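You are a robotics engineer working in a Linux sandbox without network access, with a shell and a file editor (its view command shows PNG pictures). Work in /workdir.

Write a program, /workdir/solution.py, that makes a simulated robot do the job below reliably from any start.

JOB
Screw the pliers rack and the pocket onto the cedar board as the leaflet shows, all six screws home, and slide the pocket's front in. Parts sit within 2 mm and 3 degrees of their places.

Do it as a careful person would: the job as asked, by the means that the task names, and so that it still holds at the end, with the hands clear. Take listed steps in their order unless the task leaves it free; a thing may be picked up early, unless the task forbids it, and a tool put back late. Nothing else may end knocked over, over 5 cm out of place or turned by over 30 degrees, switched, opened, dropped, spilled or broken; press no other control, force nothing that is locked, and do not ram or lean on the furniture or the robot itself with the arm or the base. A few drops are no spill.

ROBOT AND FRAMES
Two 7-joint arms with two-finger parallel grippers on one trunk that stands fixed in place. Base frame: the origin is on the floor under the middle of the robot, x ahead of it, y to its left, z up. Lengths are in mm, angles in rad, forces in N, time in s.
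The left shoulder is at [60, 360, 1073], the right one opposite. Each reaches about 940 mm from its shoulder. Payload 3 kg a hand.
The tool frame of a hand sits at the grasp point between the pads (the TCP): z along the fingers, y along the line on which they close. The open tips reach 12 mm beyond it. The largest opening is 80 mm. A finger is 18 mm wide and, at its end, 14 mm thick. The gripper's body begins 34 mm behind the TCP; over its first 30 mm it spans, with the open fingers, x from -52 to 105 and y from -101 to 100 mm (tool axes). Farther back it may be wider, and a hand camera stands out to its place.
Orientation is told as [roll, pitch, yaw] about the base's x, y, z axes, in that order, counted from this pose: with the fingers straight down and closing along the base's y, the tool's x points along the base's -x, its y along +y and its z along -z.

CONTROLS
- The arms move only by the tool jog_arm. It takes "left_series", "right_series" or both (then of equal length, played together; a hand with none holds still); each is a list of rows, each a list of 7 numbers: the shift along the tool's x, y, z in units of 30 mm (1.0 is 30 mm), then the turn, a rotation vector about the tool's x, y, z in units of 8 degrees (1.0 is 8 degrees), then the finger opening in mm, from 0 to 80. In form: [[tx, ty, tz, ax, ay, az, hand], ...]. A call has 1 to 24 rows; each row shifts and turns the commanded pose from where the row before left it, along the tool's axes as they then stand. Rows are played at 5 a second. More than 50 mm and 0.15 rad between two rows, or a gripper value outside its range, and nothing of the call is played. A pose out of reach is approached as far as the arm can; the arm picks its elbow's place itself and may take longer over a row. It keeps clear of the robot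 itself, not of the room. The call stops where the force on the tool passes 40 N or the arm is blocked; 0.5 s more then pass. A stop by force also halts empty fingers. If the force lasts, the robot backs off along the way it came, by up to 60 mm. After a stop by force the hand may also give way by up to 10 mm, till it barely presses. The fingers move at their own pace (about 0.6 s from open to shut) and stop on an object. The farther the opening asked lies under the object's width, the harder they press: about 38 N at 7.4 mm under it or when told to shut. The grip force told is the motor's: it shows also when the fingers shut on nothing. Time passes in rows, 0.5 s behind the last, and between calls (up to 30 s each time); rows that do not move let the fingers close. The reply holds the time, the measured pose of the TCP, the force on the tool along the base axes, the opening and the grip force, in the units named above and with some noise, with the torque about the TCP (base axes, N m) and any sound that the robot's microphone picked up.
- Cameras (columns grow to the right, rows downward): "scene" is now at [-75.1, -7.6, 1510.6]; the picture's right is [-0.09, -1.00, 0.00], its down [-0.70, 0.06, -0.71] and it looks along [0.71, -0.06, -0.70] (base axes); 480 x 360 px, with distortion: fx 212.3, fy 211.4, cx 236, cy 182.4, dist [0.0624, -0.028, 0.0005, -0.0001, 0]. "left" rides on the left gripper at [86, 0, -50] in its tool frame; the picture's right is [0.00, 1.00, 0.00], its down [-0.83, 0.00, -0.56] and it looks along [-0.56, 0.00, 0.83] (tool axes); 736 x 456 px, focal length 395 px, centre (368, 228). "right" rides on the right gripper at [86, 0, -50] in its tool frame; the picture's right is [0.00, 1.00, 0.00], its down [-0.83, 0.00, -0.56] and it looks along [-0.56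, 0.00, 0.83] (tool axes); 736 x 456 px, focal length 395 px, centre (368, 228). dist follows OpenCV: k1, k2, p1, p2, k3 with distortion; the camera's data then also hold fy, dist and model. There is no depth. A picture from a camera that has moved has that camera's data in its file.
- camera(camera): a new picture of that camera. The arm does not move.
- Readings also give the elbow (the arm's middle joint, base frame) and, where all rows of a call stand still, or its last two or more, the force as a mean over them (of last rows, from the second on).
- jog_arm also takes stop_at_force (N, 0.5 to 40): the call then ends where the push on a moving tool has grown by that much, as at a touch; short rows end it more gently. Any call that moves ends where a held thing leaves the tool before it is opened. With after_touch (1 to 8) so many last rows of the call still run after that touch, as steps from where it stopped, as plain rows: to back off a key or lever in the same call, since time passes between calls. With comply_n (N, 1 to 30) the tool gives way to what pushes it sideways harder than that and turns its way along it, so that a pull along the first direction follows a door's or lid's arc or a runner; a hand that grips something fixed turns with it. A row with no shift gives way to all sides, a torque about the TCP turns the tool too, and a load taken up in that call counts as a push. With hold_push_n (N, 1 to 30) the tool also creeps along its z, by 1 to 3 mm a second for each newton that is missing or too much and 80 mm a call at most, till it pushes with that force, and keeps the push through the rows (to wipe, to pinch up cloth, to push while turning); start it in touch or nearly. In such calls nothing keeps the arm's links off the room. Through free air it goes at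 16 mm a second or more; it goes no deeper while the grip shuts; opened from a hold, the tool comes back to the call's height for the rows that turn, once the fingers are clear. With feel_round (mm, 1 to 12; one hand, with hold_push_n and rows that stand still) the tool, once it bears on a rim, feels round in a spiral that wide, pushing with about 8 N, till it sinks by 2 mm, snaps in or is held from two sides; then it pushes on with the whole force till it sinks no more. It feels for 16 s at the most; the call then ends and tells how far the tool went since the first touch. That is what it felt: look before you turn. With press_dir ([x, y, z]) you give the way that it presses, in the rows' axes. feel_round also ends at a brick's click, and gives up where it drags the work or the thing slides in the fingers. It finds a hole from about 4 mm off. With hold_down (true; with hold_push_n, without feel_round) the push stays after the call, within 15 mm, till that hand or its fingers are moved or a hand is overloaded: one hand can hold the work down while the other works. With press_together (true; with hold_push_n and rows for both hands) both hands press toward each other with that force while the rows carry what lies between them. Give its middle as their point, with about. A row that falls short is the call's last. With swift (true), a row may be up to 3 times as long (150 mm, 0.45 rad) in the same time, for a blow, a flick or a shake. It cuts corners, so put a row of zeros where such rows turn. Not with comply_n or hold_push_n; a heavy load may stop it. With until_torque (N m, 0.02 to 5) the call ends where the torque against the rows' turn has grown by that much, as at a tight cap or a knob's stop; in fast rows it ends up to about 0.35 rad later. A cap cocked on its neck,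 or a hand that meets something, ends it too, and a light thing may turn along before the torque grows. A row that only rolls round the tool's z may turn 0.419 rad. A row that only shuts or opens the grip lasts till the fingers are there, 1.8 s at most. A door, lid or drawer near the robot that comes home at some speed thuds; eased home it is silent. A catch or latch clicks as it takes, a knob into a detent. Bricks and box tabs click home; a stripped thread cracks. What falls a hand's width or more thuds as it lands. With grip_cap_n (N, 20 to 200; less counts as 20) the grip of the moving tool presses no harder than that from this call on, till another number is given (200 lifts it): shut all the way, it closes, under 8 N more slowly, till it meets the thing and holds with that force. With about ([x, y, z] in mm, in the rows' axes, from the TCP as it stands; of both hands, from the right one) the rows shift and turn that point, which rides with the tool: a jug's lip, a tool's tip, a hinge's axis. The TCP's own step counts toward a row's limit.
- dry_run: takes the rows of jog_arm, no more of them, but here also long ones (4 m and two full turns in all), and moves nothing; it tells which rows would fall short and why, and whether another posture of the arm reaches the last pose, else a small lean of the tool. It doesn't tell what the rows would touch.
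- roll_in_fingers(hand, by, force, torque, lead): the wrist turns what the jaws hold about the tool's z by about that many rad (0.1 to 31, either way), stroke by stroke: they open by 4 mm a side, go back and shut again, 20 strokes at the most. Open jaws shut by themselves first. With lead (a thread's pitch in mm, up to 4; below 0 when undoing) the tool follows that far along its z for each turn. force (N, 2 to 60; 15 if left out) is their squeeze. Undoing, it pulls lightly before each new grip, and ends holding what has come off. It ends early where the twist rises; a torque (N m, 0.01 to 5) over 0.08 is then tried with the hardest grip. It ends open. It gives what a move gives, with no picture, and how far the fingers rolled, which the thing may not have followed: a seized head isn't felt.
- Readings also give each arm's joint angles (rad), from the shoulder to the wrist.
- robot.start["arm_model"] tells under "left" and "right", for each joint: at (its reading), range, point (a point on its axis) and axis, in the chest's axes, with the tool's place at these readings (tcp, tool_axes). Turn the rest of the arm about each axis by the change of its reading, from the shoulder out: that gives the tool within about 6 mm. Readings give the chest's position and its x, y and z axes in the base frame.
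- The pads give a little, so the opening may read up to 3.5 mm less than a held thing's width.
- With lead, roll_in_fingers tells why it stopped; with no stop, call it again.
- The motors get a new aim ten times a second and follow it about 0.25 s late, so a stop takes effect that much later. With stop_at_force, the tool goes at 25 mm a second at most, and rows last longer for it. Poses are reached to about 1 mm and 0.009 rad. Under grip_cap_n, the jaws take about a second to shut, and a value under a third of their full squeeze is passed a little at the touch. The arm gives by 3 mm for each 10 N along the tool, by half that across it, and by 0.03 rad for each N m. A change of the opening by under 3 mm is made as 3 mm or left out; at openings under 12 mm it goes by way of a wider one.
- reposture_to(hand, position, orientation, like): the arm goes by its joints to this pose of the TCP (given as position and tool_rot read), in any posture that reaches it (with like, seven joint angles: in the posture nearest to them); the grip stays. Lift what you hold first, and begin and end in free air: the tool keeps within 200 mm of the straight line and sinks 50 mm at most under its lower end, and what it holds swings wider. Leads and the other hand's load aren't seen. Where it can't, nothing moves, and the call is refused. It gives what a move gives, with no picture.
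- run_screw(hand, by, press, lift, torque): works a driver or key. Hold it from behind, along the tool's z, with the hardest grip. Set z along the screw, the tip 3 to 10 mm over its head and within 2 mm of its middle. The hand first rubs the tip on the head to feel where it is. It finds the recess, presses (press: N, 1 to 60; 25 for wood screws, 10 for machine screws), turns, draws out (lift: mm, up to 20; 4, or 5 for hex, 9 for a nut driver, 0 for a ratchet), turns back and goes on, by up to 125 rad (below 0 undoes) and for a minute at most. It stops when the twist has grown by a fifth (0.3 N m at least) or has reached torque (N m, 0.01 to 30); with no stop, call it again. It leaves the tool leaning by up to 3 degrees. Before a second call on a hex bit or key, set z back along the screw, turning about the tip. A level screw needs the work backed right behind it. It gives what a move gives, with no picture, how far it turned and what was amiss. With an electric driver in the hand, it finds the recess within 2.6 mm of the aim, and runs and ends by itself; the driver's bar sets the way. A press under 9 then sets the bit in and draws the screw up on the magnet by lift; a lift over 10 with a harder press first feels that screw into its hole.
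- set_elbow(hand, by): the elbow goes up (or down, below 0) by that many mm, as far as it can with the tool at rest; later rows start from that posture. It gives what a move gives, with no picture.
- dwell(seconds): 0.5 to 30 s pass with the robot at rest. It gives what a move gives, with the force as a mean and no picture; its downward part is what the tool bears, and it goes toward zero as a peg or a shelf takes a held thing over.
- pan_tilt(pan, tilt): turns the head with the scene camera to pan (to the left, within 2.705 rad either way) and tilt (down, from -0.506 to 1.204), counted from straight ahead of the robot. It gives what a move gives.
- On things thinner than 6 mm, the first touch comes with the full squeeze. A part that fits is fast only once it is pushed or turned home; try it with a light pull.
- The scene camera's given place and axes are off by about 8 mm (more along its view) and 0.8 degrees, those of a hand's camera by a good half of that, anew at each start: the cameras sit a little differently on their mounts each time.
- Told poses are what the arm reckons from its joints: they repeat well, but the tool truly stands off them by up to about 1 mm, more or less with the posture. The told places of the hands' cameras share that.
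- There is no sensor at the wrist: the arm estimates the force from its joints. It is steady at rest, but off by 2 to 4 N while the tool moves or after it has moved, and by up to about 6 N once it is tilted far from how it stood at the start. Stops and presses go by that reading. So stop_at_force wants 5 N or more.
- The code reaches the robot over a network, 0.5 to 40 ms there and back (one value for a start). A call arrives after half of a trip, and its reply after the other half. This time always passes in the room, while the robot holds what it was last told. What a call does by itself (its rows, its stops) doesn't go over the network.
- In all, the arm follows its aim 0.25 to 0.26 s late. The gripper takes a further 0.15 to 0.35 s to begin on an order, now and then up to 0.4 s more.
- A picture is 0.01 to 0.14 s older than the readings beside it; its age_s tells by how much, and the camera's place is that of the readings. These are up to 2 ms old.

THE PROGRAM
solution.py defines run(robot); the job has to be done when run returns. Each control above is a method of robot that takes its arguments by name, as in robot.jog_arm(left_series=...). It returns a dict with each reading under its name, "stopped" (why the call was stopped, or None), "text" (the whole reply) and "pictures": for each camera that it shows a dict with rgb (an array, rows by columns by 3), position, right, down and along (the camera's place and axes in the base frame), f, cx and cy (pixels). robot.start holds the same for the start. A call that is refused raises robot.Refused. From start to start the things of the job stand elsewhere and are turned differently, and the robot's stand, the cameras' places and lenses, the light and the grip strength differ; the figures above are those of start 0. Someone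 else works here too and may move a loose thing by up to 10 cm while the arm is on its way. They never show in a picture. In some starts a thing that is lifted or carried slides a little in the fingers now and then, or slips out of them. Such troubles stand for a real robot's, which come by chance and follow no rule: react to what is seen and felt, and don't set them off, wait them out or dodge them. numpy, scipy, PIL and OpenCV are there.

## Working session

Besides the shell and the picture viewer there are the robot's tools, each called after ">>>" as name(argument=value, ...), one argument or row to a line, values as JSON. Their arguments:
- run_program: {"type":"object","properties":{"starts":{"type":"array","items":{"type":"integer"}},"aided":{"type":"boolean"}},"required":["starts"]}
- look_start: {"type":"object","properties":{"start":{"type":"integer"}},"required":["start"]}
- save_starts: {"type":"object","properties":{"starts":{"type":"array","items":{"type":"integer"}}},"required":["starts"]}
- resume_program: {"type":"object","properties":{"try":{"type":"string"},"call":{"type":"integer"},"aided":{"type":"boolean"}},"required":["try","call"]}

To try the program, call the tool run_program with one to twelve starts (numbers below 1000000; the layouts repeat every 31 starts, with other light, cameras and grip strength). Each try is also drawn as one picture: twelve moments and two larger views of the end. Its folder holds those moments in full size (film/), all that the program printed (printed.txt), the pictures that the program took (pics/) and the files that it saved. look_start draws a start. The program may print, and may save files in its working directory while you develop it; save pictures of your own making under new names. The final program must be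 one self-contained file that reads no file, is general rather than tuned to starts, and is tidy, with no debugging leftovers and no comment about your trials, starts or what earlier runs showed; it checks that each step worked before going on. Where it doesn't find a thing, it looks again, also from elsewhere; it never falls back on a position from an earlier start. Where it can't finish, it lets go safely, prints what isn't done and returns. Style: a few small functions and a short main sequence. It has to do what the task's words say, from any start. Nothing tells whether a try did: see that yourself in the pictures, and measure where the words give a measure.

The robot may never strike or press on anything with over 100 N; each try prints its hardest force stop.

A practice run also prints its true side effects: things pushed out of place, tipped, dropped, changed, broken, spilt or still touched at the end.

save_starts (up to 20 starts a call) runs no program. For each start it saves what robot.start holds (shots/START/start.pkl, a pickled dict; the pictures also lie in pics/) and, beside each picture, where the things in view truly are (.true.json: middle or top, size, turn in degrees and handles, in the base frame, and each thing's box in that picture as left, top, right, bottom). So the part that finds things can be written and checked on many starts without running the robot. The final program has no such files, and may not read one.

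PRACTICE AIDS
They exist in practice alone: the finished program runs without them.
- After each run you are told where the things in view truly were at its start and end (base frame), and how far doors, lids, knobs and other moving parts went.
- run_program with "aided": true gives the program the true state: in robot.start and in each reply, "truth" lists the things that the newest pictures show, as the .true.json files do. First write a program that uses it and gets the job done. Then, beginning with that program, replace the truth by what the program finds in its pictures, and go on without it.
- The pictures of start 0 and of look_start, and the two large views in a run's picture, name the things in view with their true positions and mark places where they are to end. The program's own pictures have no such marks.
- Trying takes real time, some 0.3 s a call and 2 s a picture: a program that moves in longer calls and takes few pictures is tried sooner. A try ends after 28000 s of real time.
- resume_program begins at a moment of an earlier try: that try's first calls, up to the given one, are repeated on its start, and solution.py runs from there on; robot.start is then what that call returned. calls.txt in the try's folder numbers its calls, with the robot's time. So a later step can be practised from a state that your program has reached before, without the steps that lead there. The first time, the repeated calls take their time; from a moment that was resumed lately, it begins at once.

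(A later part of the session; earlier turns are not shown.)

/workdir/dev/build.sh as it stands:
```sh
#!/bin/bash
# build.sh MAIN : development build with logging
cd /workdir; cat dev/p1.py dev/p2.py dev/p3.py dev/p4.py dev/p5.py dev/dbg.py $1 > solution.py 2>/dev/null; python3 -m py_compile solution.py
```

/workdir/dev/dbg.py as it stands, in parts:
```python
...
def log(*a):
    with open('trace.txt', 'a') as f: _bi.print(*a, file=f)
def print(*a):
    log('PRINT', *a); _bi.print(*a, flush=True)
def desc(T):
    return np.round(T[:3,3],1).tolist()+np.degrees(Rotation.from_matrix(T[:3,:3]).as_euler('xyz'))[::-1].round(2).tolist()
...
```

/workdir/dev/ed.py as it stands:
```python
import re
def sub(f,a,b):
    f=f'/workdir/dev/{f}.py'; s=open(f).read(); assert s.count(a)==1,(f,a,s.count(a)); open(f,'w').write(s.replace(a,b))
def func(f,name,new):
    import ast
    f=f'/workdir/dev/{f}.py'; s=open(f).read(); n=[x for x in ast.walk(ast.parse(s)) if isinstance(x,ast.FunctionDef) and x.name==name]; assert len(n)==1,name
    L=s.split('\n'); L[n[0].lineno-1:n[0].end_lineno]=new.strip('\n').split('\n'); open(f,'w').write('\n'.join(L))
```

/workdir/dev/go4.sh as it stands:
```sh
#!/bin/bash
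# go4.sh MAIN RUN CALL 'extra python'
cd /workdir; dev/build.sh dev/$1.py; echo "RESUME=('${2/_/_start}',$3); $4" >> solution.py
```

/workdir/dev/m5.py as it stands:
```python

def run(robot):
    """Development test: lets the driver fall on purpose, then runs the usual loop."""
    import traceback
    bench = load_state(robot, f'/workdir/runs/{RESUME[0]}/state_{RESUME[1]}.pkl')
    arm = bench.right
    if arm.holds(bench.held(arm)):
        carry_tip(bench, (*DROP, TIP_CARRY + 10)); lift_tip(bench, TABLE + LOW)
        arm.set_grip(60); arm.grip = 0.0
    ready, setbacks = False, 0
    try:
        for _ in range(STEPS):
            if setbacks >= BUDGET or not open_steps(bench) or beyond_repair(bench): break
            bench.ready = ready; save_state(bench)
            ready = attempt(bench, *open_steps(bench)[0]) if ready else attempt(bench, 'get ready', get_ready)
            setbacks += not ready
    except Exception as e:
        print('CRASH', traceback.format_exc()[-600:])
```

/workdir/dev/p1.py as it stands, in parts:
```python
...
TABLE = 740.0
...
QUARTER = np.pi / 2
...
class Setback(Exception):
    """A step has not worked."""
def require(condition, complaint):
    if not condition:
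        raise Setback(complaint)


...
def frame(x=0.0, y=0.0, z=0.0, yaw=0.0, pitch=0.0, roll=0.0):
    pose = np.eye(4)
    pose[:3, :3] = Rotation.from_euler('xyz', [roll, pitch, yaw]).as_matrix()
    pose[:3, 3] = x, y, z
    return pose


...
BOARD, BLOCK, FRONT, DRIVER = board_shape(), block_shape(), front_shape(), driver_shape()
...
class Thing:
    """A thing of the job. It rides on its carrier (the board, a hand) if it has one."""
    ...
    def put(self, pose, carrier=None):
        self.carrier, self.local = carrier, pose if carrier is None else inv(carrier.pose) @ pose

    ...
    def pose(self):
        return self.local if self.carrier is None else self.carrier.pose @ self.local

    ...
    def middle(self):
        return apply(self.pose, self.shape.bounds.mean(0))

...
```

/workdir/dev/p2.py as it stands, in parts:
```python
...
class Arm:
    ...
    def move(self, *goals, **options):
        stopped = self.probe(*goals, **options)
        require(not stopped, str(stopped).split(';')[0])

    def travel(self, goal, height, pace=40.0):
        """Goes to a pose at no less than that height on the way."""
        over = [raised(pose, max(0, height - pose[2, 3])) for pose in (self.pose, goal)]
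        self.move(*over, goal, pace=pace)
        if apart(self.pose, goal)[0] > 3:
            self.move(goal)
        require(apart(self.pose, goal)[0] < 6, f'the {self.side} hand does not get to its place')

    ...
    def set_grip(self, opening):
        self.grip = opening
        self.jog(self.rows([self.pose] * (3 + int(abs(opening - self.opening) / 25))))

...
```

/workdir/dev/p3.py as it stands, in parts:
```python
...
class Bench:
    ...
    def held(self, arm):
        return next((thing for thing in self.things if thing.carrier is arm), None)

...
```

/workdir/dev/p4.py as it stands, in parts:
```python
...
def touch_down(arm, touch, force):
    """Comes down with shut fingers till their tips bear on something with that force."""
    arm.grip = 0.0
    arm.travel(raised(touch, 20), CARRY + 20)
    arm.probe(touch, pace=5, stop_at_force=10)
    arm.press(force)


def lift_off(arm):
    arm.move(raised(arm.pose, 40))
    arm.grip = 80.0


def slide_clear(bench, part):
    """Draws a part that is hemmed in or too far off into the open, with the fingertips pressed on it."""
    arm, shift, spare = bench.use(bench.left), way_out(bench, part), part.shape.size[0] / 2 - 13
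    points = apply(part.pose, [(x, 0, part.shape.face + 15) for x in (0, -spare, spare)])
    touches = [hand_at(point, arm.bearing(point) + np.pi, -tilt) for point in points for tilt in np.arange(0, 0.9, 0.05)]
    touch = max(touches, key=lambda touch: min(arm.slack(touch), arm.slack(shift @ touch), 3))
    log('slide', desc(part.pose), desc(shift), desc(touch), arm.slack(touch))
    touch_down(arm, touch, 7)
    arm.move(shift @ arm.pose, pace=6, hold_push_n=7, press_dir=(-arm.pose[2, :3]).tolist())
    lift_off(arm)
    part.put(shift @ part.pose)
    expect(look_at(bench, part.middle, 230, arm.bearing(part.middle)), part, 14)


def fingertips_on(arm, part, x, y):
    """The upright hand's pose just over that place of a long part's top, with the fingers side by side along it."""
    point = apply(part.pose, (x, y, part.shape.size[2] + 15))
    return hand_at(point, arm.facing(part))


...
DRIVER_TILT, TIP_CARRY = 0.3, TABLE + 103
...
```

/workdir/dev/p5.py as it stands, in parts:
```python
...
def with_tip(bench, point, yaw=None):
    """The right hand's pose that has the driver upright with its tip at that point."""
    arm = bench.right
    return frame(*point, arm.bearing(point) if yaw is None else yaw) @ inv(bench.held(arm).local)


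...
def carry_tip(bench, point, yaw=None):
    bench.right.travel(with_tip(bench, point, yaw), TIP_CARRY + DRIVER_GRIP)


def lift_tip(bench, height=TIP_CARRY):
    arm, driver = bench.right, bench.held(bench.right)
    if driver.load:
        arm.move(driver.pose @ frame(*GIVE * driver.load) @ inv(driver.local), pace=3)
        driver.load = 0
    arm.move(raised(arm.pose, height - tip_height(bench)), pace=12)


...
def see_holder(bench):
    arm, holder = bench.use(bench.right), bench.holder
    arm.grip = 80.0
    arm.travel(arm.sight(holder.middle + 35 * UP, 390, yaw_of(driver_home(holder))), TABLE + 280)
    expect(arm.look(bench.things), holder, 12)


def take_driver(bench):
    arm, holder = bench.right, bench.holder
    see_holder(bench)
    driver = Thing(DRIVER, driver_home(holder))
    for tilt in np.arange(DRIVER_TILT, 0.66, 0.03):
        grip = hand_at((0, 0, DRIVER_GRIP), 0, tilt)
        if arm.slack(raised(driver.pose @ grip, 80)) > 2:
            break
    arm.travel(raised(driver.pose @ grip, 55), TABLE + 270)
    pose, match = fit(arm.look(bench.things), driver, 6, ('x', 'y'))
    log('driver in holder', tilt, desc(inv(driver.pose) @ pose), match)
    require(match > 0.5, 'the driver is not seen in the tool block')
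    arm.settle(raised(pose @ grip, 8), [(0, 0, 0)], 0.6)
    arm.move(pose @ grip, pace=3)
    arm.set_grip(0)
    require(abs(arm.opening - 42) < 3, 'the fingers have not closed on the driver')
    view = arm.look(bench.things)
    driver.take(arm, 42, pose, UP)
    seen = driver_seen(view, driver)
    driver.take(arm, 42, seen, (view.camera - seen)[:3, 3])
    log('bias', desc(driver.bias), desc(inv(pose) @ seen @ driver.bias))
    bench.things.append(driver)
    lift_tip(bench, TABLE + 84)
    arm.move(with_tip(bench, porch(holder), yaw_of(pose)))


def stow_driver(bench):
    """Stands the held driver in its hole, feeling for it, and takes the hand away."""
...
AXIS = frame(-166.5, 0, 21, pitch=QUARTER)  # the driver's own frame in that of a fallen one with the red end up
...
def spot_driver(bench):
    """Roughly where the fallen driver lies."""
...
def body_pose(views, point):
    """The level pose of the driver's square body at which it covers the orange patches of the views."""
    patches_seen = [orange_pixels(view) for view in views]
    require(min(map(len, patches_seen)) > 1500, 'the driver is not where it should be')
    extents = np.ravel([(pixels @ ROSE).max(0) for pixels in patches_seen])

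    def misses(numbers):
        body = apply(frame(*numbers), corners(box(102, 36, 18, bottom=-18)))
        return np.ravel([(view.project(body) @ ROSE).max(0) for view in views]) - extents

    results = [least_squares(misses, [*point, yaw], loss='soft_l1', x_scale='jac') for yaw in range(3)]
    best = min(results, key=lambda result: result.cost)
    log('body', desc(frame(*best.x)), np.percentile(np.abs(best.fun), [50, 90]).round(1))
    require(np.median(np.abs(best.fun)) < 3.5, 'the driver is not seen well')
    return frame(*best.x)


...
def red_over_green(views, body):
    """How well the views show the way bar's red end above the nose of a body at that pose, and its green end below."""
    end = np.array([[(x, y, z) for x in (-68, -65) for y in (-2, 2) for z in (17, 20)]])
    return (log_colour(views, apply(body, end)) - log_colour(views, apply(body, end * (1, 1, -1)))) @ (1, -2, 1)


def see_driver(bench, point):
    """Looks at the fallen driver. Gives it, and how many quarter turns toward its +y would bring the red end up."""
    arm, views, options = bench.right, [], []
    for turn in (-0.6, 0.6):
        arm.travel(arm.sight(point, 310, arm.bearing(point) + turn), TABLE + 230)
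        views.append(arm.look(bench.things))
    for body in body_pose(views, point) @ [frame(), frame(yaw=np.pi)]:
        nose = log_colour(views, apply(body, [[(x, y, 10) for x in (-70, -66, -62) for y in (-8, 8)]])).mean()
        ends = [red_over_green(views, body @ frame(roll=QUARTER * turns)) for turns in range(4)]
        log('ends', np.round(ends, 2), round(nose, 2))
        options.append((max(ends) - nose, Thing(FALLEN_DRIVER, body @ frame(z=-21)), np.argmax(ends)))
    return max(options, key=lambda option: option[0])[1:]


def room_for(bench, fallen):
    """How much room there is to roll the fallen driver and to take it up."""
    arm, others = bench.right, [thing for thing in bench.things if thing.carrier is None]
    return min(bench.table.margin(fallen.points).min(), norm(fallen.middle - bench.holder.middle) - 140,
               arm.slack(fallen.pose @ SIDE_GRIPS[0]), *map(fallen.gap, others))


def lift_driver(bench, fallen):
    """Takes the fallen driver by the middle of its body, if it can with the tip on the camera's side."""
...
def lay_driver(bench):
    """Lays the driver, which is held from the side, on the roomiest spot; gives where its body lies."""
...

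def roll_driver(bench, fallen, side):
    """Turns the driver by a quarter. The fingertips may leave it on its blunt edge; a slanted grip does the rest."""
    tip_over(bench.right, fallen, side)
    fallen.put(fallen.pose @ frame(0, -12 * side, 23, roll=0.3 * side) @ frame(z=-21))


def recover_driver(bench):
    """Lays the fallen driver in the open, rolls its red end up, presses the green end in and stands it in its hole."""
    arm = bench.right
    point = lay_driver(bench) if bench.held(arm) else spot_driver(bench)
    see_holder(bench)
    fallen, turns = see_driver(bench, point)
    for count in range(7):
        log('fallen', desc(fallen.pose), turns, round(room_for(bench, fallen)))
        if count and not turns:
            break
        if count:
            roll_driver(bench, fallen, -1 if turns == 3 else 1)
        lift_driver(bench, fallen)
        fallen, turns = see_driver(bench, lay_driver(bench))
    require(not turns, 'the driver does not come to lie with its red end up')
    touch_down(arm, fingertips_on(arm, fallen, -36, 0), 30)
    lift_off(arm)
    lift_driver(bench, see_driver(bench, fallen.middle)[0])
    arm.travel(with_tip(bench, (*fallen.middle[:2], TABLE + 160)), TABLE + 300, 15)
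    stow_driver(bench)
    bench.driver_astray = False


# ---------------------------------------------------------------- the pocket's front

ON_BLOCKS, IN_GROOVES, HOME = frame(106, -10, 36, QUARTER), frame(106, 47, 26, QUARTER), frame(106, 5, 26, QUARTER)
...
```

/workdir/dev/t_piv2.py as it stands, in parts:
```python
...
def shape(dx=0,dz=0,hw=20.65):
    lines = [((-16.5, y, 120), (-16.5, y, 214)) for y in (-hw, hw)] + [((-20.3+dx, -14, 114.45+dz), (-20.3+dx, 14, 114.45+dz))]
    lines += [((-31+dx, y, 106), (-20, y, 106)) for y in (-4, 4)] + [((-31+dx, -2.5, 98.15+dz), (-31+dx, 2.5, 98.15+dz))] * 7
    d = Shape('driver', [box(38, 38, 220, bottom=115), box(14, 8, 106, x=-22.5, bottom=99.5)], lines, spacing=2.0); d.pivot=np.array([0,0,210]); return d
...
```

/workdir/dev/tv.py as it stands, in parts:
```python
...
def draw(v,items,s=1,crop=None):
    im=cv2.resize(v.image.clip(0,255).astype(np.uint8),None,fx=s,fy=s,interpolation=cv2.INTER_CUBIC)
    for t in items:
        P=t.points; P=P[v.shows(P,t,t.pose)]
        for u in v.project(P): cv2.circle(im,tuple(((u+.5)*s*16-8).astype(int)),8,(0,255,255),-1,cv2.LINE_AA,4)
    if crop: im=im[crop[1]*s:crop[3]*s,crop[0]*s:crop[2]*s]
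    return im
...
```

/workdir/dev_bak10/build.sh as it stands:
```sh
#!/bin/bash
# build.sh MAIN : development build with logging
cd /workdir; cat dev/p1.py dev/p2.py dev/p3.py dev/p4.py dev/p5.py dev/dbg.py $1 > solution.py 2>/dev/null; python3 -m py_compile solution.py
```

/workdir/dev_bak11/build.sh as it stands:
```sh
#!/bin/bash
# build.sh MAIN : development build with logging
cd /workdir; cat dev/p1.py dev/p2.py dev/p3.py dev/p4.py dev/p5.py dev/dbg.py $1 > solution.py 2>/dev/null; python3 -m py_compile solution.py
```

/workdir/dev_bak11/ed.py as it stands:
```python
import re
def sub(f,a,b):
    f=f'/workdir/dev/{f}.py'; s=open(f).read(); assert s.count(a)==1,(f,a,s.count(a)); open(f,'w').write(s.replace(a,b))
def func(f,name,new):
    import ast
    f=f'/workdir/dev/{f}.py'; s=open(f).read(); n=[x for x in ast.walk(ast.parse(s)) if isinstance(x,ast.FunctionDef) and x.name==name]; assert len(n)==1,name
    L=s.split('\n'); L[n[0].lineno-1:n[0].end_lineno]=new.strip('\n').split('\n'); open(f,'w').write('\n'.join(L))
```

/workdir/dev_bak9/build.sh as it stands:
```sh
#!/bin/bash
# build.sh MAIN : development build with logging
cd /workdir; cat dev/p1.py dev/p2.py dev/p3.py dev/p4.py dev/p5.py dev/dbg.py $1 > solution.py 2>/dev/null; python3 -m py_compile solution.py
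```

```bash
cd /workdir; grep -v "^confirm\|settle" runs/069_start213/trace.txt | sed 's/ T\[.*\] o/ o/; s/ J\[.*//' | cut -c1-170 | tail -55 | grep -v camera; python3 - <<'EOF'
import cv2,numpy as np,glob
al=sorted(glob.glob('/workdir/runs/069_start213/pics/*_right.png'))[3:]
ims=[cv2.resize(cv2.imread(f),None,fx=.55,fy=.55) for f in al]
ims+= [ims[0]*0]*(-len(ims)%3)
cv2.imwrite('/workdir/pics/m.png',np.vstack([np.hstack(ims[i:i+3]) for i in range(0,len(ims),3)]))
EOF
```

```text
  #335 jog_arm {'right': 13} t=539.0 | [496.7, -363.5, 972.6] [0.005, -0.002, 0.7] F[0.6, 1.6, -0.5] o79.9 g0.2
body [576.2, -307.7, 760.7, 40.11, 0.0, 0.0] [0.5 2.1]
ends [ 0.16 -0.03 -0.16  0.03] 4.09
ends [-0.01 -1.12  0.01  1.12] 4.13
fallen [576.2, -307.7, 739.7, -139.89, 0.0, 0.0] 3 -51
  #337 jog_arm {'right': 9} t=541.4 | [573.6, -310.7, 822.7] [-0.003, 0.195, 0.698] F[-0.4, 0.6, -0.2] o79.9 g0.0
  #338 jog_arm {'right': 11, 'stop_at_force': 15} t=544.2 | [572.8, -310.2, 772.8] [0.004, 0.202, 0.707] F[-1.0, 0.0, 0.8] o79.9 g0.0
  #339 jog_arm {'right': 6} t=546.7 | [572.9, -310.2, 773.1] [0.002, 0.201, 0.707] F[-1.8, -0.2, 0.6] o41.9 g42.0
  #340 jog_arm {'right': 9} t=549.0 | [573.7, -309.7, 842.8] [0.002, 0.204, 0.705] F[1.2, 0.7, -4.8] o41.9 g42.0
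lay [640.0, -260.0, 740.0, 180.0, 0.0, 0.0] 66.1849826516528
  #341 jog_arm {'right': 21} t=555.1 | [635.9, -259.1, 793.8] [-0.001, 0.201, 0.007] F[0.4, 0.9, -3.7] o41.9 g42.0
  #342 jog_arm {'right': 8, 'stop_at_force': 8} t=557.2 | [636.1, -259.8, 773.3] [0.007, 0.2, 0.0] F[0.7, 0.8, -2.6] o41.9 g41.5
  #343 jog_arm {'right': 4} t=558.9 | [636.0, -259.8, 773.3] [0.007, 0.2, 0.0] F[1.3, 0.8, -1.0] o70.0 g0.1
  #344 jog_arm {'right': 3} t=560.0 | [635.6, -260.0, 813.0] [0.005, 0.2, 0.0] F[0.8, 1.1, -0.6] o70.0 g0.0
  #345 jog_arm {'right': 10} t=562.6 | [561.8, -222.4, 964.0] [-0.002, -0.002, -0.428] F[0.4, 0.1, 0.2] o79.9 g0.1
  #347 jog_arm {'right': 13} t=565.8 | [576.7, -320.6, 963.3] [0.002, 0.0, 0.771] F[-0.2, 1.2, -0.2] o79.9 g0.1
body [640.1, -259.8, 760.3, 0.02, 0.0, 0.0] [0.5 2. ]
ends [ 0.14 -0.01 -0.14  0.01] 4.37
ends [-0.09 -1.15  0.09  1.15] 4.02
fallen [640.1, -259.8, 739.3, -179.98, 0.0, 0.0] 3 66
  #349 jog_arm {'right': 10} t=569.3 | [640.3, -237.4, 815.9] [-0.003, 0.003, 1.572] F[0.4, 1.0, -0.6] o0.0 g32.4
  #350 jog_arm {'right': 5, 'stop_at_force': 10} t=570.9 | [640.7, -237.4, 796.5] [0.002, -0.002, 1.573] F[0.8, 0.3, -0.4] o0.0 g33.0
  #351 jog_arm {'right': 3, 'hold_push_n': 6, 'press_dir': [0.0, -0.0, 1.0]} t=572.0 | [640.7, -237.5, 793.8] [0.002, 0.0, 1.573] F[-1.9, -0.4, 8.2] o0.0 g32.3
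  #352 jog_arm {'right': 15} t=575.5 | [640.0, -197.2, 775.9] [0.002, -0.002, 1.573] F[0.9, 0.8, -0.3] o0.0 g32.4
  #353 jog_arm {'right': 3} t=576.7 | [640.1, -197.6, 816.2] [0.002, -0.002, 1.571] F[0.6, 1.1, -1.1] o0.0 g32.7
  #354 jog_arm {'right': 22} t=581.6 | [635.8, -233.5, 822.9] [-0.305, 0.194, 3.14] F[2.2, 0.2, -1.3] o79.7 g0.1
  #355 jog_arm {'right': 11, 'stop_at_force': 15} t=584.3 | [636.7, -232.9, 774.6] [-0.309, 0.185, -3.135] F[1.1, 0.6, -0.7] o79.9 g0.3
  #356 jog_arm {'right': 6} t=586.6 | [636.6, -232.5, 778.2] [-0.3, 0.187, -3.142] F[-1.6, 2.4, 7.3] o44.6 g41.3
  #357 jog_arm {'right': 9} t=589.0 | [636.2, -233.7, 843.8] [-0.303, 0.183, -3.082] F[1.0, 0.8, -4.4] o44.6 g40.5
lay [640.0, -260.0, 740.0, 180.0, 0.0, 0.0] 66.1849826516528
  #358 jog_arm {'right': 17} t=594.1 | [636.7, -257.6, 797.0] [-0.002, 0.185, -3.086] F[0.7, 0.2, -2.7] o44.5 g40.9
  #359 jog_arm {'right': 8, 'stop_at_force': 8} t=596.4 | [636.4, -257.6, 780.7] [0.007, 0.182, -3.084] F[0.3, 0.5, -1.3] o44.5 g40.7
  #360 jog_arm {'right': 4} t=598.1 | [636.4, -257.6, 780.7] [0.007, 0.182, -3.084] F[0.8, 0.7, 0.5] o70.6 g0.1
  #361 jog_arm {'right': 3} t=599.2 | [636.6, -257.8, 820.4] [0.007, 0.182, -3.084] F[1.7, 0.3, -1.6] o70.6 g0.1
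  #362 jog_arm {'right': 24} t=604.6 | [582.4, -232.8, 970.1] [-0.004, 0.052, 0.6] F[2.4, 0.3, -2.2] o79.9 g0.1
  #363 jog_arm {'right': 10} t=607.1 | [561.6, -222.9, 963.6] [0.003, 0.0, -0.429] F[0.5, 0.0, -1.1] o79.9 g0.0
  #365 jog_arm {'right': 13} t=610.3 | [576.8, -320.0, 963.5] [0.0, 0.0, 0.77] F[0.9, 0.1, 0.5] o79.9 g0.1
body [645.1, -264.5, 760.4, 0.4, 0.0, 0.0] [0.5 1.8]
ends [ 0.15 -0.02 -0.15  0.02] 4.31
ends [-0.11 -1.13  0.11  1.13] 3.98
fallen [645.1, -264.5, 739.4, -179.6, 0.0, 0.0] 3 70
  #367 jog_arm {'right': 10} t=613.7 | [645.0, -242.7, 816.3] [0.0, 0.001, 1.579] F[0.1, 1.1, 0.4] o0.0 g29.9
  #368 jog_arm {'right': 5, 'stop_at_force': 10} t=615.2 | [645.2, -242.4, 796.3] [0.0, 0.001, 1.578] F[-0.1, 0.5, -1.1] o0.0 g29.1
  #369 jog_arm {'right': 3, 'hold_push_n': 6, 'press_dir': [-0.0, -0.0, 1.0]} t=616.3 | [645.1, -242.7, 793.5] [0.0, 0.001, 1.578] F[-3.8, 0.7, 8.2] o0.0 g29.0
  #370 jog_arm {'right': 15} t=619.9 | [644.6, -202.2, 775.2] [0.0, 0.001, 1.578] F[-0.3, 0.4, -1.1] o0.0 g29.2
  #371 jog_arm {'right': 3} t=621.0 | [644.4, -201.9, 815.8] [0.0, 0.001, 1.578] F[0.7, 0.1, -0.8] o0.0 g29.6
  #372 jog_arm {'right': 22} t=625.9 | [640.8, -238.1, 823.2] [-0.302, 0.19, -3.138] F[-0.2, 1.1, -0.3] o79.9 g0.2
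  #373 jog_arm {'right': 11, 'stop_at_force': 15} t=628.6 | [641.7, -238.1, 774.5] [-0.311, 0.187, -3.133] F[0.4, 0.3, 0.2] o79.9 g0.2
  #374 jog_arm {'right': 6} t=631.0 | [642.0, -238.2, 777.1] [-0.298, 0.19, -3.136] F[-1.5, -1.6, 5.6] o45.2 g41.8
PRINT Trying to get ready: the fingers have not closed on the driver.
```

View /workdir/pics/m.png

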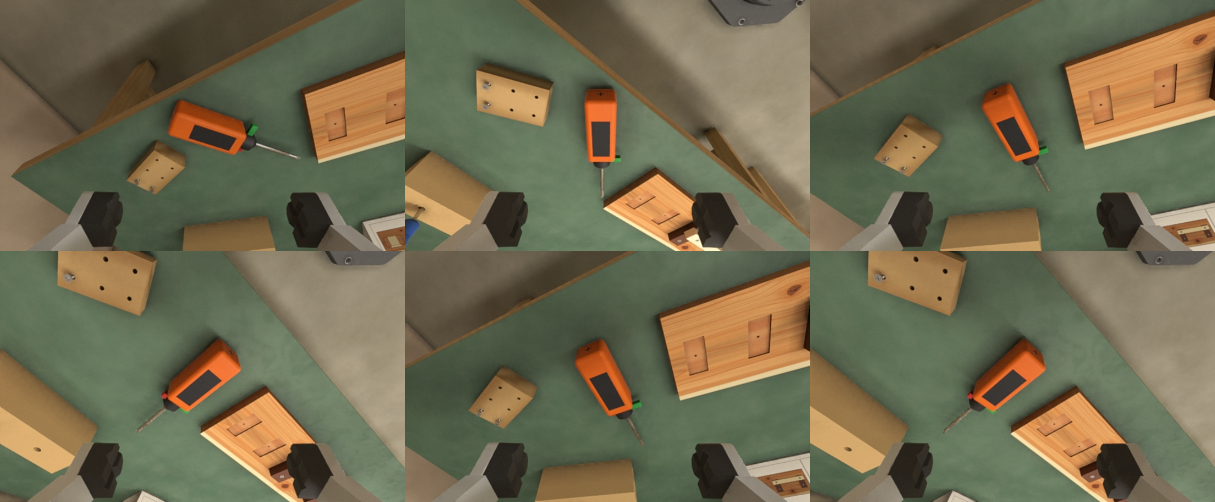

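```bash
cd /workdir/dev; cat > /tmp/e3.py <<'EOF'
import sys; sys.path.insert(0,'/workdir/dev')
from ed import *
func('p4','tip_over','''
def tip_over(arm, part, side, edge):
    """Rolls a long part toward +y or -y of its frame, with the fingertips on its top that far from its middle."""
    shift = part.pose[:3, 1] * side * part.shape.size[2]
    touch_down(arm, fingertips_on(arm, part, 0, side * (edge + 9)), 6)
    draw(arm, frame(*shift), 5, 1.5)
    part.put(frame(*0.7 * shift) @ part.pose)
''')
sub('p4','''def slide_clear(bench, part):''','''def draw(arm, shift, force, pace):
    """Moves the fingertips sideways while they keep pushing down, then lifts them."""
    arm.move(shift @ arm.pose, pace=pace, hold_push_n=force, press_dir=(-arm.pose[2, :3]).tolist())
    lift_off(arm)


def slide_clear(bench, part):''')
sub('p4','''    arm.move(shift @ arm.pose, pace=6, hold_push_n=7, press_dir=(-arm.pose[2, :3]).tolist())
    lift_off(arm)
''','''    draw(arm, shift, 7, 6)
''')
sub('p5','''how many quarter turns toward its +y would bring the red end up."""''','''how many eighths of a turn toward its +y bring the red end up."""''')
sub('p5','''ends = [red_over_green(views, body @ frame(roll=QUARTER * turns)) for turns in range(4)]''','''ends = [red_over_green(views, body @ frame(roll=QUARTER * eighths / 2)) for eighths in range(8)]''')
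func('p5','roll_driver','')
func('p5','recover_driver','''
def recover_driver(bench):
    """Lays the fallen driver in the open, rolls its red end up, presses the green end in and stands it in its hole."""
    arm = bench.right
    point = lay_driver(bench) if bench.held(arm) else spot_driver(bench)
    see_holder(bench)
    for _ in range(12):
        fallen, eighths = see_driver(bench, point)
        log('fallen', desc(fallen.pose), eighths, round(room_for(bench, fallen)))
        if room_for(bench, fallen) < (20 if eighths % 2 else 45):
            lift_driver(bench, fallen)
            point = lay_driver(bench)
        elif eighths:
            tip_over(arm, fallen, 1 if eighths < 5 else -1, -4 if eighths % 2 else 11)
            point = fallen.middle
        else:
            touch_down(arm, fingertips_on(arm, fallen, -36, 0), 30)
            lift_off(arm)
            lift_driver(bench, see_driver(bench, point)[0])
            arm.travel(with_tip(bench, (*point[:2], TABLE + 160)), TABLE + 300, 15)
            stow_driver(bench)
            bench.driver_astray = False
            return
    raise Setback('the driver does not come to lie with its red end up')
''')
sub('p5',"require(abs(arm.opening - 42) < 3, 'the fingers have not closed on the driver')\n    driver = Thing(DRIVER, fallen.pose @ AXIS)","require(38 < arm.opening < 60, 'the fingers have not closed on the driver')\n    driver = Thing(DRIVER, fallen.pose @ AXIS)")
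s=open('/workdir/dev/p5.py').read()
import re
open('/workdir/dev/p5.py','w').write(re.sub(r'\n{4,}','\n\n\n',s))
EOF
python3 /tmp/e3.py; cd ..; dev/go4.sh m5 061_213 317 'DROP=(790,-230); LOW=30; STEPS=3; BUDGET=1'
```

```text
(no output)
```

>>> resume_program(
  try="061_start213",
  call=317,
)

```text
start 213: the program crashed; ended at 514 s after 1 calls; force stops 0; side effects: none; picture: runs/070_start213/film.png
truly, at the start (base frame, mm): cedar board middle [783.0, -74.0, 749.0], turned -93.0 degrees; walnut spacer middle [720.0, 173.0, 750.0], turned -174.0 degrees; walnut spacer middle [612.0, 279.0, 750.0], turned 154.0 degrees; pliers bar middle [596.0, 17.0, 747.0], turned -81.0 degrees; grooved cherry block middle [857.0, 201.0, 750.0], turned -150.0 degrees; grooved cherry block middle [934.0, 216.0, 750.0], turned 0.0 degrees; pocket front middle [773.0, 366.0, 750.0], turned -90.0 degrees; wood screw middle [593.0, -337.0, 761.0], turned -59.0 degrees; wood screw middle [608.0, -363.0, 761.0], turned -59.0 degrees; wood screw middle [624.0, -389.0, 761.0], turned -59.0 degrees; wood screw middle [619.0, -322.0, 761.0], turned -59.0 degrees; wood screw middle [634.0, -347.0, 761.0], turned -59.0 degrees; wood screw middle [650.0, -373.0, 761.0], turned -59.0 degrees; screw stand middle [621.0, -355.0, 754.0], turned -59.0 degrees; electric cross screwdriver middle [885.0, -368.0, 899.0], turned -105.0 degrees; cross screwdriver middle [865.0, -449.0, 841.0], turned -105.0 degrees
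truly, at the end (base frame, mm): cedar board middle [674.0, 8.0, 749.0], turned -94.0 degrees; walnut spacer middle [675.0, 13.0, 766.0], turned 175.0 degrees; walnut spacer middle [684.0, 153.0, 766.0], turned 175.0 degrees; pliers bar middle [660.0, 85.0, 783.0], turned -94.0 degrees; grooved cherry block middle [857.0, 201.0, 750.0], turned -150.0 degrees; grooved cherry block middle [934.0, 216.0, 750.0], turned 0.0 degrees; pocket front middle [773.0, 366.0, 750.0], turned -90.0 degrees; wood screw middle [704.0, 151.0, 760.0], turned 127.0 degrees; wood screw middle [665.0, 154.0, 774.0], turned 145.0 degrees; electric cross screwdriver shaft middle [862.0, -241.0, 823.0], turned to -12952.6 degrees (shut 0.0, open 360.0); way bar (green end pushed in: it drives in; red: o middle [911.0, -226.0, 806.0], slid to 5.0 (shut -5.0, open 5.0); cross screwdriver middle [865.0, -449.0, 841.0], turned -105.0 degrees; electric cross screwdriver middle [960.0, -215.0, 797.0], turned 96.0 degrees; tool block middle [875.0, -409.0, 775.0], turned -105.0 degrees; screw stand middle [611.0, -356.0, 754.0], turned -56.0 degrees
truly, parts that move: way bar (green end pushed in: it drives in; red: o slides from -5 (shut) to 5 (open) mm: 5 at the start, 5 to 5 on the way, 5 at the end; electric cross screwdriver shaft turns from 0 (shut) to 360 (open) degrees: -12952.6 at the start, -12952.6 to -12952.6 on the way, -12952.6 at the end
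Traceback (most recent call last):
  File "solution.py", line 1873, in run
    carry_tip(bench, (*DROP, TIP_CARRY + 10)); lift_tip(bench, TABLE + LOW)
    ~~~~~~~~~^^^^^^^^^^^^^^^^^^^^^^^^^^^^^^^^
  File "solution.py", line 1260, in carry_tip
    bench.right.travel(with_tip(bench, point, yaw), TIP_CARRY + DRIVER_GRIP)
    ~~~~~~~~~~~~~~~~~~^^^^^^^^^^^^^^^^^^^^^^^^^^^^^^^^^^^^^^^^^^^^^^^^^^^^^^
  File "solution.py", line 608, in travel
    self.move(*over, goal, pace=pace)
    ~~~~~~~~~^^^^^^^^^^^^^^^^^^^^^^^^
  File "solution.py", line 603, in move
    require(not stopped, str(stopped).split(';')[0])
    ~~~~~~~^^^^^^^^^^^^^^^^^^^^^^^^^^^^^^^^^^^^^^^^^
  File "solution.py", line 31, in require
    raise Setback(complaint)
<run_path>.Setback: stopped in row 10 (right hand): the held thing left the tool
```

```bash
cd /workdir; python3 - <<'EOF'
s=open('dev/m5.py').read()
s=s.replace("""        carry_tip(bench, (*DROP, TIP_CARRY + 10)); lift_tip(bench, TABLE + LOW)
        arm.set_grip(60); arm.grip = 0.0
""","""        try:
            carry_tip(bench, (*DROP, TIP_CARRY + 10)); lift_tip(bench, TABLE + LOW)
            arm.set_grip(60); arm.grip = 0.0
        except Setback as e: print('slipped by itself', e)
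""")
open('dev/m5.py','w').write(s)
EOF
dev/go4.sh m5 061_213 317 'DROP=(780,-230); LOW=30; STEPS=3; BUDGET=1'
```

```text
(no output)
```

>>> resume_program(
  try="061_start213",
  call=317,
)

```text
start 213: the program ran to its end; ended at 538 s after 19 calls; force stops 0; side effects: none; picture: runs/071_start213/film.png
truly, at the start (base frame, mm): cedar board middle [783.0, -74.0, 749.0], turned -93.0 degrees; walnut spacer middle [720.0, 173.0, 750.0], turned -174.0 degrees; walnut spacer middle [612.0, 279.0, 750.0], turned 154.0 degrees; pliers bar middle [596.0, 17.0, 747.0], turned -81.0 degrees; grooved cherry block middle [857.0, 201.0, 750.0], turned -150.0 degrees; grooved cherry block middle [934.0, 216.0, 750.0], turned 0.0 degrees; pocket front middle [773.0, 366.0, 750.0], turned -90.0 degrees; wood screw middle [593.0, -337.0, 761.0], turned -59.0 degrees; wood screw middle [608.0, -363.0, 761.0], turned -59.0 degrees; wood screw middle [624.0, -389.0, 761.0], turned -59.0 degrees; wood screw middle [619.0, -322.0, 761.0], turned -59.0 degrees; wood screw middle [634.0, -347.0, 761.0], turned -59.0 degrees; wood screw middle [650.0, -373.0, 761.0], turned -59.0 degrees; screw stand middle [621.0, -355.0, 754.0], turned -59.0 degrees; electric cross screwdriver middle [885.0, -368.0, 899.0], turned -105.0 degrees; cross screwdriver middle [865.0, -449.0, 841.0], turned -105.0 degrees
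truly, at the end (base frame, mm): cedar board middle [674.0, 8.0, 749.0], turned -94.0 degrees; walnut spacer middle [675.0, 13.0, 766.0], turned 175.0 degrees; walnut spacer middle [684.0, 153.0, 766.0], turned 175.0 degrees; pliers bar middle [660.0, 85.0, 783.0], turned -94.0 degrees; grooved cherry block middle [857.0, 201.0, 750.0], turned -150.0 degrees; grooved cherry block middle [934.0, 216.0, 750.0], turned 0.0 degrees; pocket front middle [773.0, 366.0, 750.0], turned -90.0 degrees; wood screw middle [665.0, 154.0, 774.0], turned 145.0 degrees; wood screw middle [607.0, -393.0, 761.0], turned -55.0 degrees; wood screw middle [655.0, 15.0, 774.0], turned -97.0 degrees; wood screw middle [630.0, -374.0, 761.0], turned -19.0 degrees; electric cross screwdriver middle [633.0, -282.0, 779.0], turned -47.0 degrees; screw stand middle [600.0, -360.0, 754.0], turned -51.0 degrees; way bar (green end pushed in: it drives in; red: o middle [670.0, -248.0, 771.0], slid to -5.0 (shut -5.0, open 5.0); electric cross screwdriver shaft middle [707.0, -213.0, 754.0], turned to -12952.6 degrees (shut 0.0, open 360.0); cross screwdriver middle [865.0, -449.0, 841.0], turned -105.0 degrees
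truly, parts that move: way bar (green end pushed in: it drives in; red: o slides from -5 (shut) to 5 (open) mm: 5 at the start, -5 to 5 on the way, -5 at the end; electric cross screwdriver shaft turns from 0 (shut) to 360 (open) degrees: -12952.6 at the start, -12952.6 to -12952.6 on the way, -12952.6 at the end
Trying to get ready: the driver is not seen well.
```

```bash
cd /workdir; grep "^body" runs/071_start213/trace.txt; sed -i "s/require(np.median(np.abs(best.fun)) < 3.5, 'the driver is not seen well')/require(np.median(np.abs(best.fun)) < 8, 'the driver is not seen well')/" dev/p5.py; dev/go4.sh m5 061_213 317 'DROP=(780,-230); LOW=30; STEPS=3; BUDGET=1'
```

```text
body [623.5, -291.4, 776.4, 47.19, 0.0, 0.0] [3.5 6.4]
```

>>> resume_program(
  try="061_start213",
  call=317,
)

```text
start 213: the program ran to its end; ended at 690 s after 89 calls; force stops 0; side effects: none; picture: runs/072_start213/film.png
truly, at the start (base frame, mm): cedar board middle [783.0, -74.0, 749.0], turned -93.0 degrees; walnut spacer middle [720.0, 173.0, 750.0], turned -174.0 degrees; walnut spacer middle [612.0, 279.0, 750.0], turned 154.0 degrees; pliers bar middle [596.0, 17.0, 747.0], turned -81.0 degrees; grooved cherry block middle [857.0, 201.0, 750.0], turned -150.0 degrees; grooved cherry block middle [934.0, 216.0, 750.0], turned 0.0 degrees; pocket front middle [773.0, 366.0, 750.0], turned -90.0 degrees; wood screw middle [593.0, -337.0, 761.0], turned -59.0 degrees; wood screw middle [608.0, -363.0, 761.0], turned -59.0 degrees; wood screw middle [624.0, -389.0, 761.0], turned -59.0 degrees; wood screw middle [619.0, -322.0, 761.0], turned -59.0 degrees; wood screw middle [634.0, -347.0, 761.0], turned -59.0 degrees; wood screw middle [650.0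, -373.0, 761.0], turned -59.0 degrees; screw stand middle [621.0, -355.0, 754.0], turned -59.0 degrees; electric cross screwdriver middle [885.0, -368.0, 899.0], turned -105.0 degrees; cross screwdriver middle [865.0, -449.0, 841.0], turned -105.0 degrees
truly, at the end (base frame, mm): cedar board middle [674.0, 8.0, 749.0], turned -94.0 degrees; walnut spacer middle [675.0, 13.0, 766.0], turned 175.0 degrees; walnut spacer middle [684.0, 153.0, 766.0], turned 175.0 degrees; pliers bar middle [660.0, 85.0, 783.0], turned -94.0 degrees; grooved cherry block middle [857.0, 201.0, 750.0], turned -150.0 degrees; grooved cherry block middle [934.0, 216.0, 750.0], turned 0.0 degrees; pocket front middle [773.0, 366.0, 750.0], turned -90.0 degrees; wood screw middle [665.0, 154.0, 774.0], turned 145.0 degrees; wood screw middle [655.0, 15.0, 774.0], turned -97.0 degrees; electric cross screwdriver middle [762.0, -548.0, 761.0], turned 179.0 degrees; way bar (green end pushed in: it drives in; red: o middle [762.0, -497.0, 766.0], slid to 5.0 (shut -5.0, open 5.0); electric cross screwdriver shaft middle [763.0, -444.0, 761.0], turned to -12952.6 degrees (shut 0.0, open 360.0); cross screwdriver middle [865.0, -449.0, 841.0], turned -105.0 degrees; tool block middle [875.0, -409.0, 775.0], turned -105.0 degrees; screw stand middle [600.0, -360.0, 754.0], turned -51.0 degrees
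truly, parts that move: way bar (green end pushed in: it drives in; red: o slides from -5 (shut) to 5 (open) mm: 5 at the start, -5 to 5 on the way, 5 at the end; electric cross screwdriver shaft turns from 0 (shut) to 360 (open) degrees: -12952.6 at the start, -12952.6 to -12952.6 on the way, -12952.6 at the end
Trying to get ready: stopped in row 8 (right hand): the held thing left the tool.
```

```bash
cd /workdir; grep -v "^confirm\|settle" runs/072_start213/trace.txt | sed 's/ T\[.*\] o/ o/; s/ J\[.*//; s/, .press_dir.: \[[^]]*\]//' | cut -c1-150 | tail -88 | grep -v "camera\|o79.9\|o80.0\|^ends"
```

```text
  #345 jog_arm {'right': 3} t=560.8 | [719.5, -565.2, 818.5] [0.007, 0.193, 1.578] F[-0.1, 0.8, -1.0] o70.0 g0.1
body [718.6, -562.4, 760.9, 90.01, 0.0, 0.0] [0.4 1.5]
fallen [718.6, -562.4, 739.9, -89.99, 0.0, 0.0] 4 72
  #351 jog_arm {'right': 7} t=573.2 | [738.4, -563.1, 816.4] [-0.005, 0.0, 0.004] F[1.8, 0.1, -0.7] o0.0 g32.2
  #352 jog_arm {'right': 5, 'stop_at_force': 10} t=574.7 | [738.5, -561.7, 796.9] [0.004, 0.0, -0.005] F[1.3, 1.2, 0.1] o0.0 g32.4
  #353 jog_arm {'right': 3, 'hold_push_n': 6} t=575.9 | [738.9, -561.4, 793.5] [0.004, 0.0, -0.005] F[-2.0, 4.1, 7.8] o0.0 g32.4
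  #354 jog_arm {'right': 24, 'hold_push_n': 5} t=581.2 | [772.0, -562.3, 784.9] [0.004, -0.002, -0.005] F[2.8, 1.7, 0.7] o0.0 g32.6
  #355 jog_arm {'right': 6, 'hold_push_n': 5} t=582.9 | [778.6, -562.3, 774.1] [0.004, 0.0, -0.005] F[0.1, 0.6, -0.6] o0.0 g33.0
  #356 jog_arm {'right': 3} t=584.0 | [778.6, -562.1, 814.8] [0.004, 0.0, -0.005] F[1.4, 1.7, -1.2] o0.0 g32.3
  #357 jog_arm {'right': 13} t=587.2 | [694.2, -494.4, 963.6] [0.0, 0.0, -0.886] F[1.0, 0.2, 0.2] o79.7 g0.0
  #359 jog_arm {'right': 13} t=590.3 | [665.1, -588.5, 963.6] [0.002, 0.002, 0.314] F[0.9, 2.0, 0.3] o79.7 g0.1
body [736.4, -560.9, 767.3, 87.76, 0.0, 0.0] [2.6 5.4]
fallen [736.4, -560.9, 746.3, -92.24, 0.0, 0.0] 3 59
  #361 jog_arm {'right': 7} t=593.3 | [741.8, -560.5, 822.5] [-0.004, -0.002, -0.035] F[1.5, 1.4, -0.9] o0.0 g21.2
  #362 jog_arm {'right': 5, 'stop_at_force': 10} t=594.8 | [741.8, -561.2, 806.5] [0.002, -0.004, -0.04] F[0.0, 1.5, 3.8] o0.0 g21.1
  #363 jog_arm {'right': 3, 'hold_push_n': 6} t=596.0 | [742.3, -561.1, 806.5] [0.0, -0.004, -0.04] F[-0.3, 1.6, 6.7] o0.0 g20.7
  #364 jog_arm {'right': 24, 'hold_push_n': 5} t=601.3 | [777.0, -562.1, 794.0] [0.0, -0.002, -0.04] F[-4.6, 1.0, 6.0] o0.0 g21.0
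  #365 jog_arm {'right': 5, 'hold_push_n': 5} t=602.8 | [784.5, -562.0, 795.0] [0.0, -0.002, -0.04] F[-2.1, 2.0, 5.1] o0.0 g21.4
  #366 jog_arm {'right': 3} t=604.0 | [783.3, -562.9, 830.8] [0.002, -0.002, -0.04] F[0.2, 0.1, 0.7] o0.0 g21.4
body [758.6, -561.7, 761.2, -90.5, 0.0, 0.0] [0.5 1.7]
fallen [758.6, -561.7, 740.2, -90.5, 0.0, 0.0] 2 39
  #373 jog_arm {'right': 6} t=620.3 | [758.8, -565.6, 773.4] [-0.002, 0.197, -1.578] F[1.1, 2.7, -0.5] o42.1 g41.4
  #374 jog_arm {'right': 9} t=622.6 | [758.2, -565.6, 843.6] [0.0, 0.196, -1.578] F[1.6, 1.3, -4.4] o41.9 g41.7
lay [720.0, -560.0, 740.0, -90.0, 0.0, 0.0] 73.42489988490969
  #375 jog_arm {'right': 17} t=627.6 | [720.2, -564.0, 792.7] [0.0, 0.202, -1.571] F[0.5, 1.5, -3.2] o41.9 g41.3
  #376 jog_arm {'right': 8, 'stop_at_force': 8} t=629.7 | [719.7, -563.4, 773.6] [0.0, 0.192, -1.571] F[0.9, 1.6, -2.8] o41.9 g41.5
  #377 jog_arm {'right': 4} t=631.5 | [719.9, -563.4, 773.8] [0.0, 0.192, -1.571] F[0.9, 1.6, 0.3] o70.0 g0.0
  #378 jog_arm {'right': 3} t=632.6 | [720.0, -563.4, 813.8] [0.0, 0.192, -1.571] F[-0.1, 0.7, -1.3] o70.0 g0.0
body [719.1, -559.4, 761.3, -89.85, 0.0, 0.0] [0.5 1.7]
fallen [719.1, -559.4, 740.3, -89.85, 0.0, 0.0] 2 72
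  #383 jog_arm {'right': 7} t=641.5 | [739.8, -558.8, 817.9] [-0.002, -0.007, 0.003] F[0.3, 1.5, -0.8] o0.0 g32.8
  #384 jog_arm {'right': 6, 'stop_at_force': 10} t=643.2 | [738.5, -559.5, 797.2] [-0.002, 0.002, 0.004] F[-0.5, 0.7, 0.2] o0.0 g32.1
  #385 jog_arm {'right': 3, 'hold_push_n': 6} t=644.3 | [738.6, -559.5, 793.4] [0.0, 0.002, 0.004] F[-3.0, 1.3, 5.5] o0.0 g32.6
  #386 jog_arm {'right': 24, 'hold_push_n': 5} t=649.6 | [774.6, -559.4, 782.9] [-0.002, 0.002, 0.004] F[0.5, 2.4, 0.9] o0.0 g32.2
  #387 jog_arm {'right': 5, 'hold_push_n': 5} t=651.2 | [780.3, -559.1, 774.9] [-0.002, 0.002, 0.004] F[-0.4, 2.3, -0.5] o0.0 g32.8
  #388 jog_arm {'right': 3} t=652.3 | [781.0, -559.2, 815.3] [-0.002, 0.002, 0.004] F[-0.1, 1.2, 0.1] o0.0 g32.2
  #389 jog_arm {'right': 13} t=655.4 | [693.3, -492.0, 964.6] [0.002, 0.003, -0.883] F[-0.1, 0.8, -1.1] o79.7 g0.1
  #391 jog_arm {'right': 13} t=658.6 | [666.2, -586.2, 963.5] [0.002, -0.002, 0.318] F[0.9, 2.0, -0.3] o79.7 g0.1
body [737.1, -558.3, 766.6, 88.15, 0.0, 0.0] [2.5 5.4]
fallen [737.1, -558.3, 745.6, -91.85, 0.0, 0.0] 1 58
  #393 jog_arm {'right': 7} t=661.4 | [742.2, -558.1, 821.9] [-0.003, -0.002, -0.026] F[0.9, 0.5, 0.0] o0.0 g32.9
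  #394 jog_arm {'right': 5, 'stop_at_force': 10} t=662.9 | [742.7, -558.9, 806.5] [-0.002, -0.005, -0.035] F[0.1, 1.1, 6.7] o0.0 g32.6
  #395 jog_arm {'right': 3, 'hold_push_n': 6} t=664.0 | [742.5, -558.9, 806.5] [-0.002, -0.005, -0.035] F[0.0, 1.4, 6.0] o0.0 g32.7
  #396 jog_arm {'right': 24, 'hold_push_n': 5} t=669.4 | [778.1, -559.4, 794.1] [-0.002, -0.002, -0.033] F[-4.0, 2.6, 6.5] o0.0 g32.5
  #397 jog_arm {'right': 5, 'hold_push_n': 5} t=670.9 | [784.9, -559.3, 795.4] [-0.003, -0.003, -0.033] F[-2.2, 2.3, 5.9] o0.0 g32.0
  #398 jog_arm {'right': 3} t=672.0 | [784.0, -560.9, 831.3] [-0.003, -0.002, -0.035] F[-0.6, 0.6, -0.7] o0.0 g32.4
body [760.2, -559.4, 760.9, 89.36, 0.0, 0.0] [0.6 1.4]
fallen [760.2, -559.4, 739.9, -90.64, 0.0, 0.0] 0 37
  #405 jog_arm {'right': 6} t=688.3 | [760.6, -563.6, 772.3] [0.002, 0.195, -1.583] F[1.1, 1.5, -1.9] o42.1 g42.3
  #406 jog_arm {'right': 9} t=690.2 | [760.7, -564.0, 839.8] [0.004, 0.195, -1.583] F[0.7, 2.2, -0.5] o19.6 g0.1
PRINT Trying to get ready: stopped in row 8 (right hand): the held thing left the tool.
```

```bash
cd /workdir; sed -i "s/< (20 if eighths % 2 else 45):/< (45 if eighths in (2, 4, 6) else 20):/" dev/p5.py; dev/go4.sh m5 061_213 317 'DROP=(785,-235); LOW=30; STEPS=20; BUDGET=6'
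```

```text
(no output)
```

>>> resume_program(
  try="061_start213",
  call=317,
)

```text
start 213: the program ran to its end; ended at 1679 s after 706 calls; force stops 0; side effects: none; picture: runs/073_start213/film.png
truly, at the start (base frame, mm): cedar board middle [783.0, -74.0, 749.0], turned -93.0 degrees; walnut spacer middle [720.0, 173.0, 750.0], turned -174.0 degrees; walnut spacer middle [612.0, 279.0, 750.0], turned 154.0 degrees; pliers bar middle [596.0, 17.0, 747.0], turned -81.0 degrees; grooved cherry block middle [857.0, 201.0, 750.0], turned -150.0 degrees; grooved cherry block middle [934.0, 216.0, 750.0], turned 0.0 degrees; pocket front middle [773.0, 366.0, 750.0], turned -90.0 degrees; wood screw middle [593.0, -337.0, 761.0], turned -59.0 degrees; wood screw middle [608.0, -363.0, 761.0], turned -59.0 degrees; wood screw middle [624.0, -389.0, 761.0], turned -59.0 degrees; wood screw middle [619.0, -322.0, 761.0], turned -59.0 degrees; wood screw middle [634.0, -347.0, 761.0], turned -59.0 degrees; wood screw middle [650.0, -373.0, 761.0], turned -59.0 degrees; screw stand middle [621.0, -355.0, 754.0], turned -59.0 degrees; electric cross screwdriver middle [885.0, -368.0, 899.0], turned -105.0 degrees; cross screwdriver middle [865.0, -449.0, 841.0], turned -105.0 degrees
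truly, at the end (base frame, mm): 
truly, parts that move: way bar (green end pushed in: it drives in; red: o slides from -5 (shut) to 5 (open) mm: 5 at the start, -5 to 5 on the way, 5 at the end; electric cross screwdriver shaft turns from 0 (shut) to 360 (open) degrees: -12952.6 at the start, -19618 to -12952.6 on the way, -19618 at the end
Trying to place the left block: stopped in row 6 (left hand): the held thing left the tool.
Trying to drive a screw of the left block: no screw comes with the bit.
Trying to drive a screw of the left block: no screw comes with the bit.
Trying to drive a screw of the left block: the screw does not go into its hole.
Trying to fetch the front: stopped in row 6 (left hand): the held thing left the tool.
```

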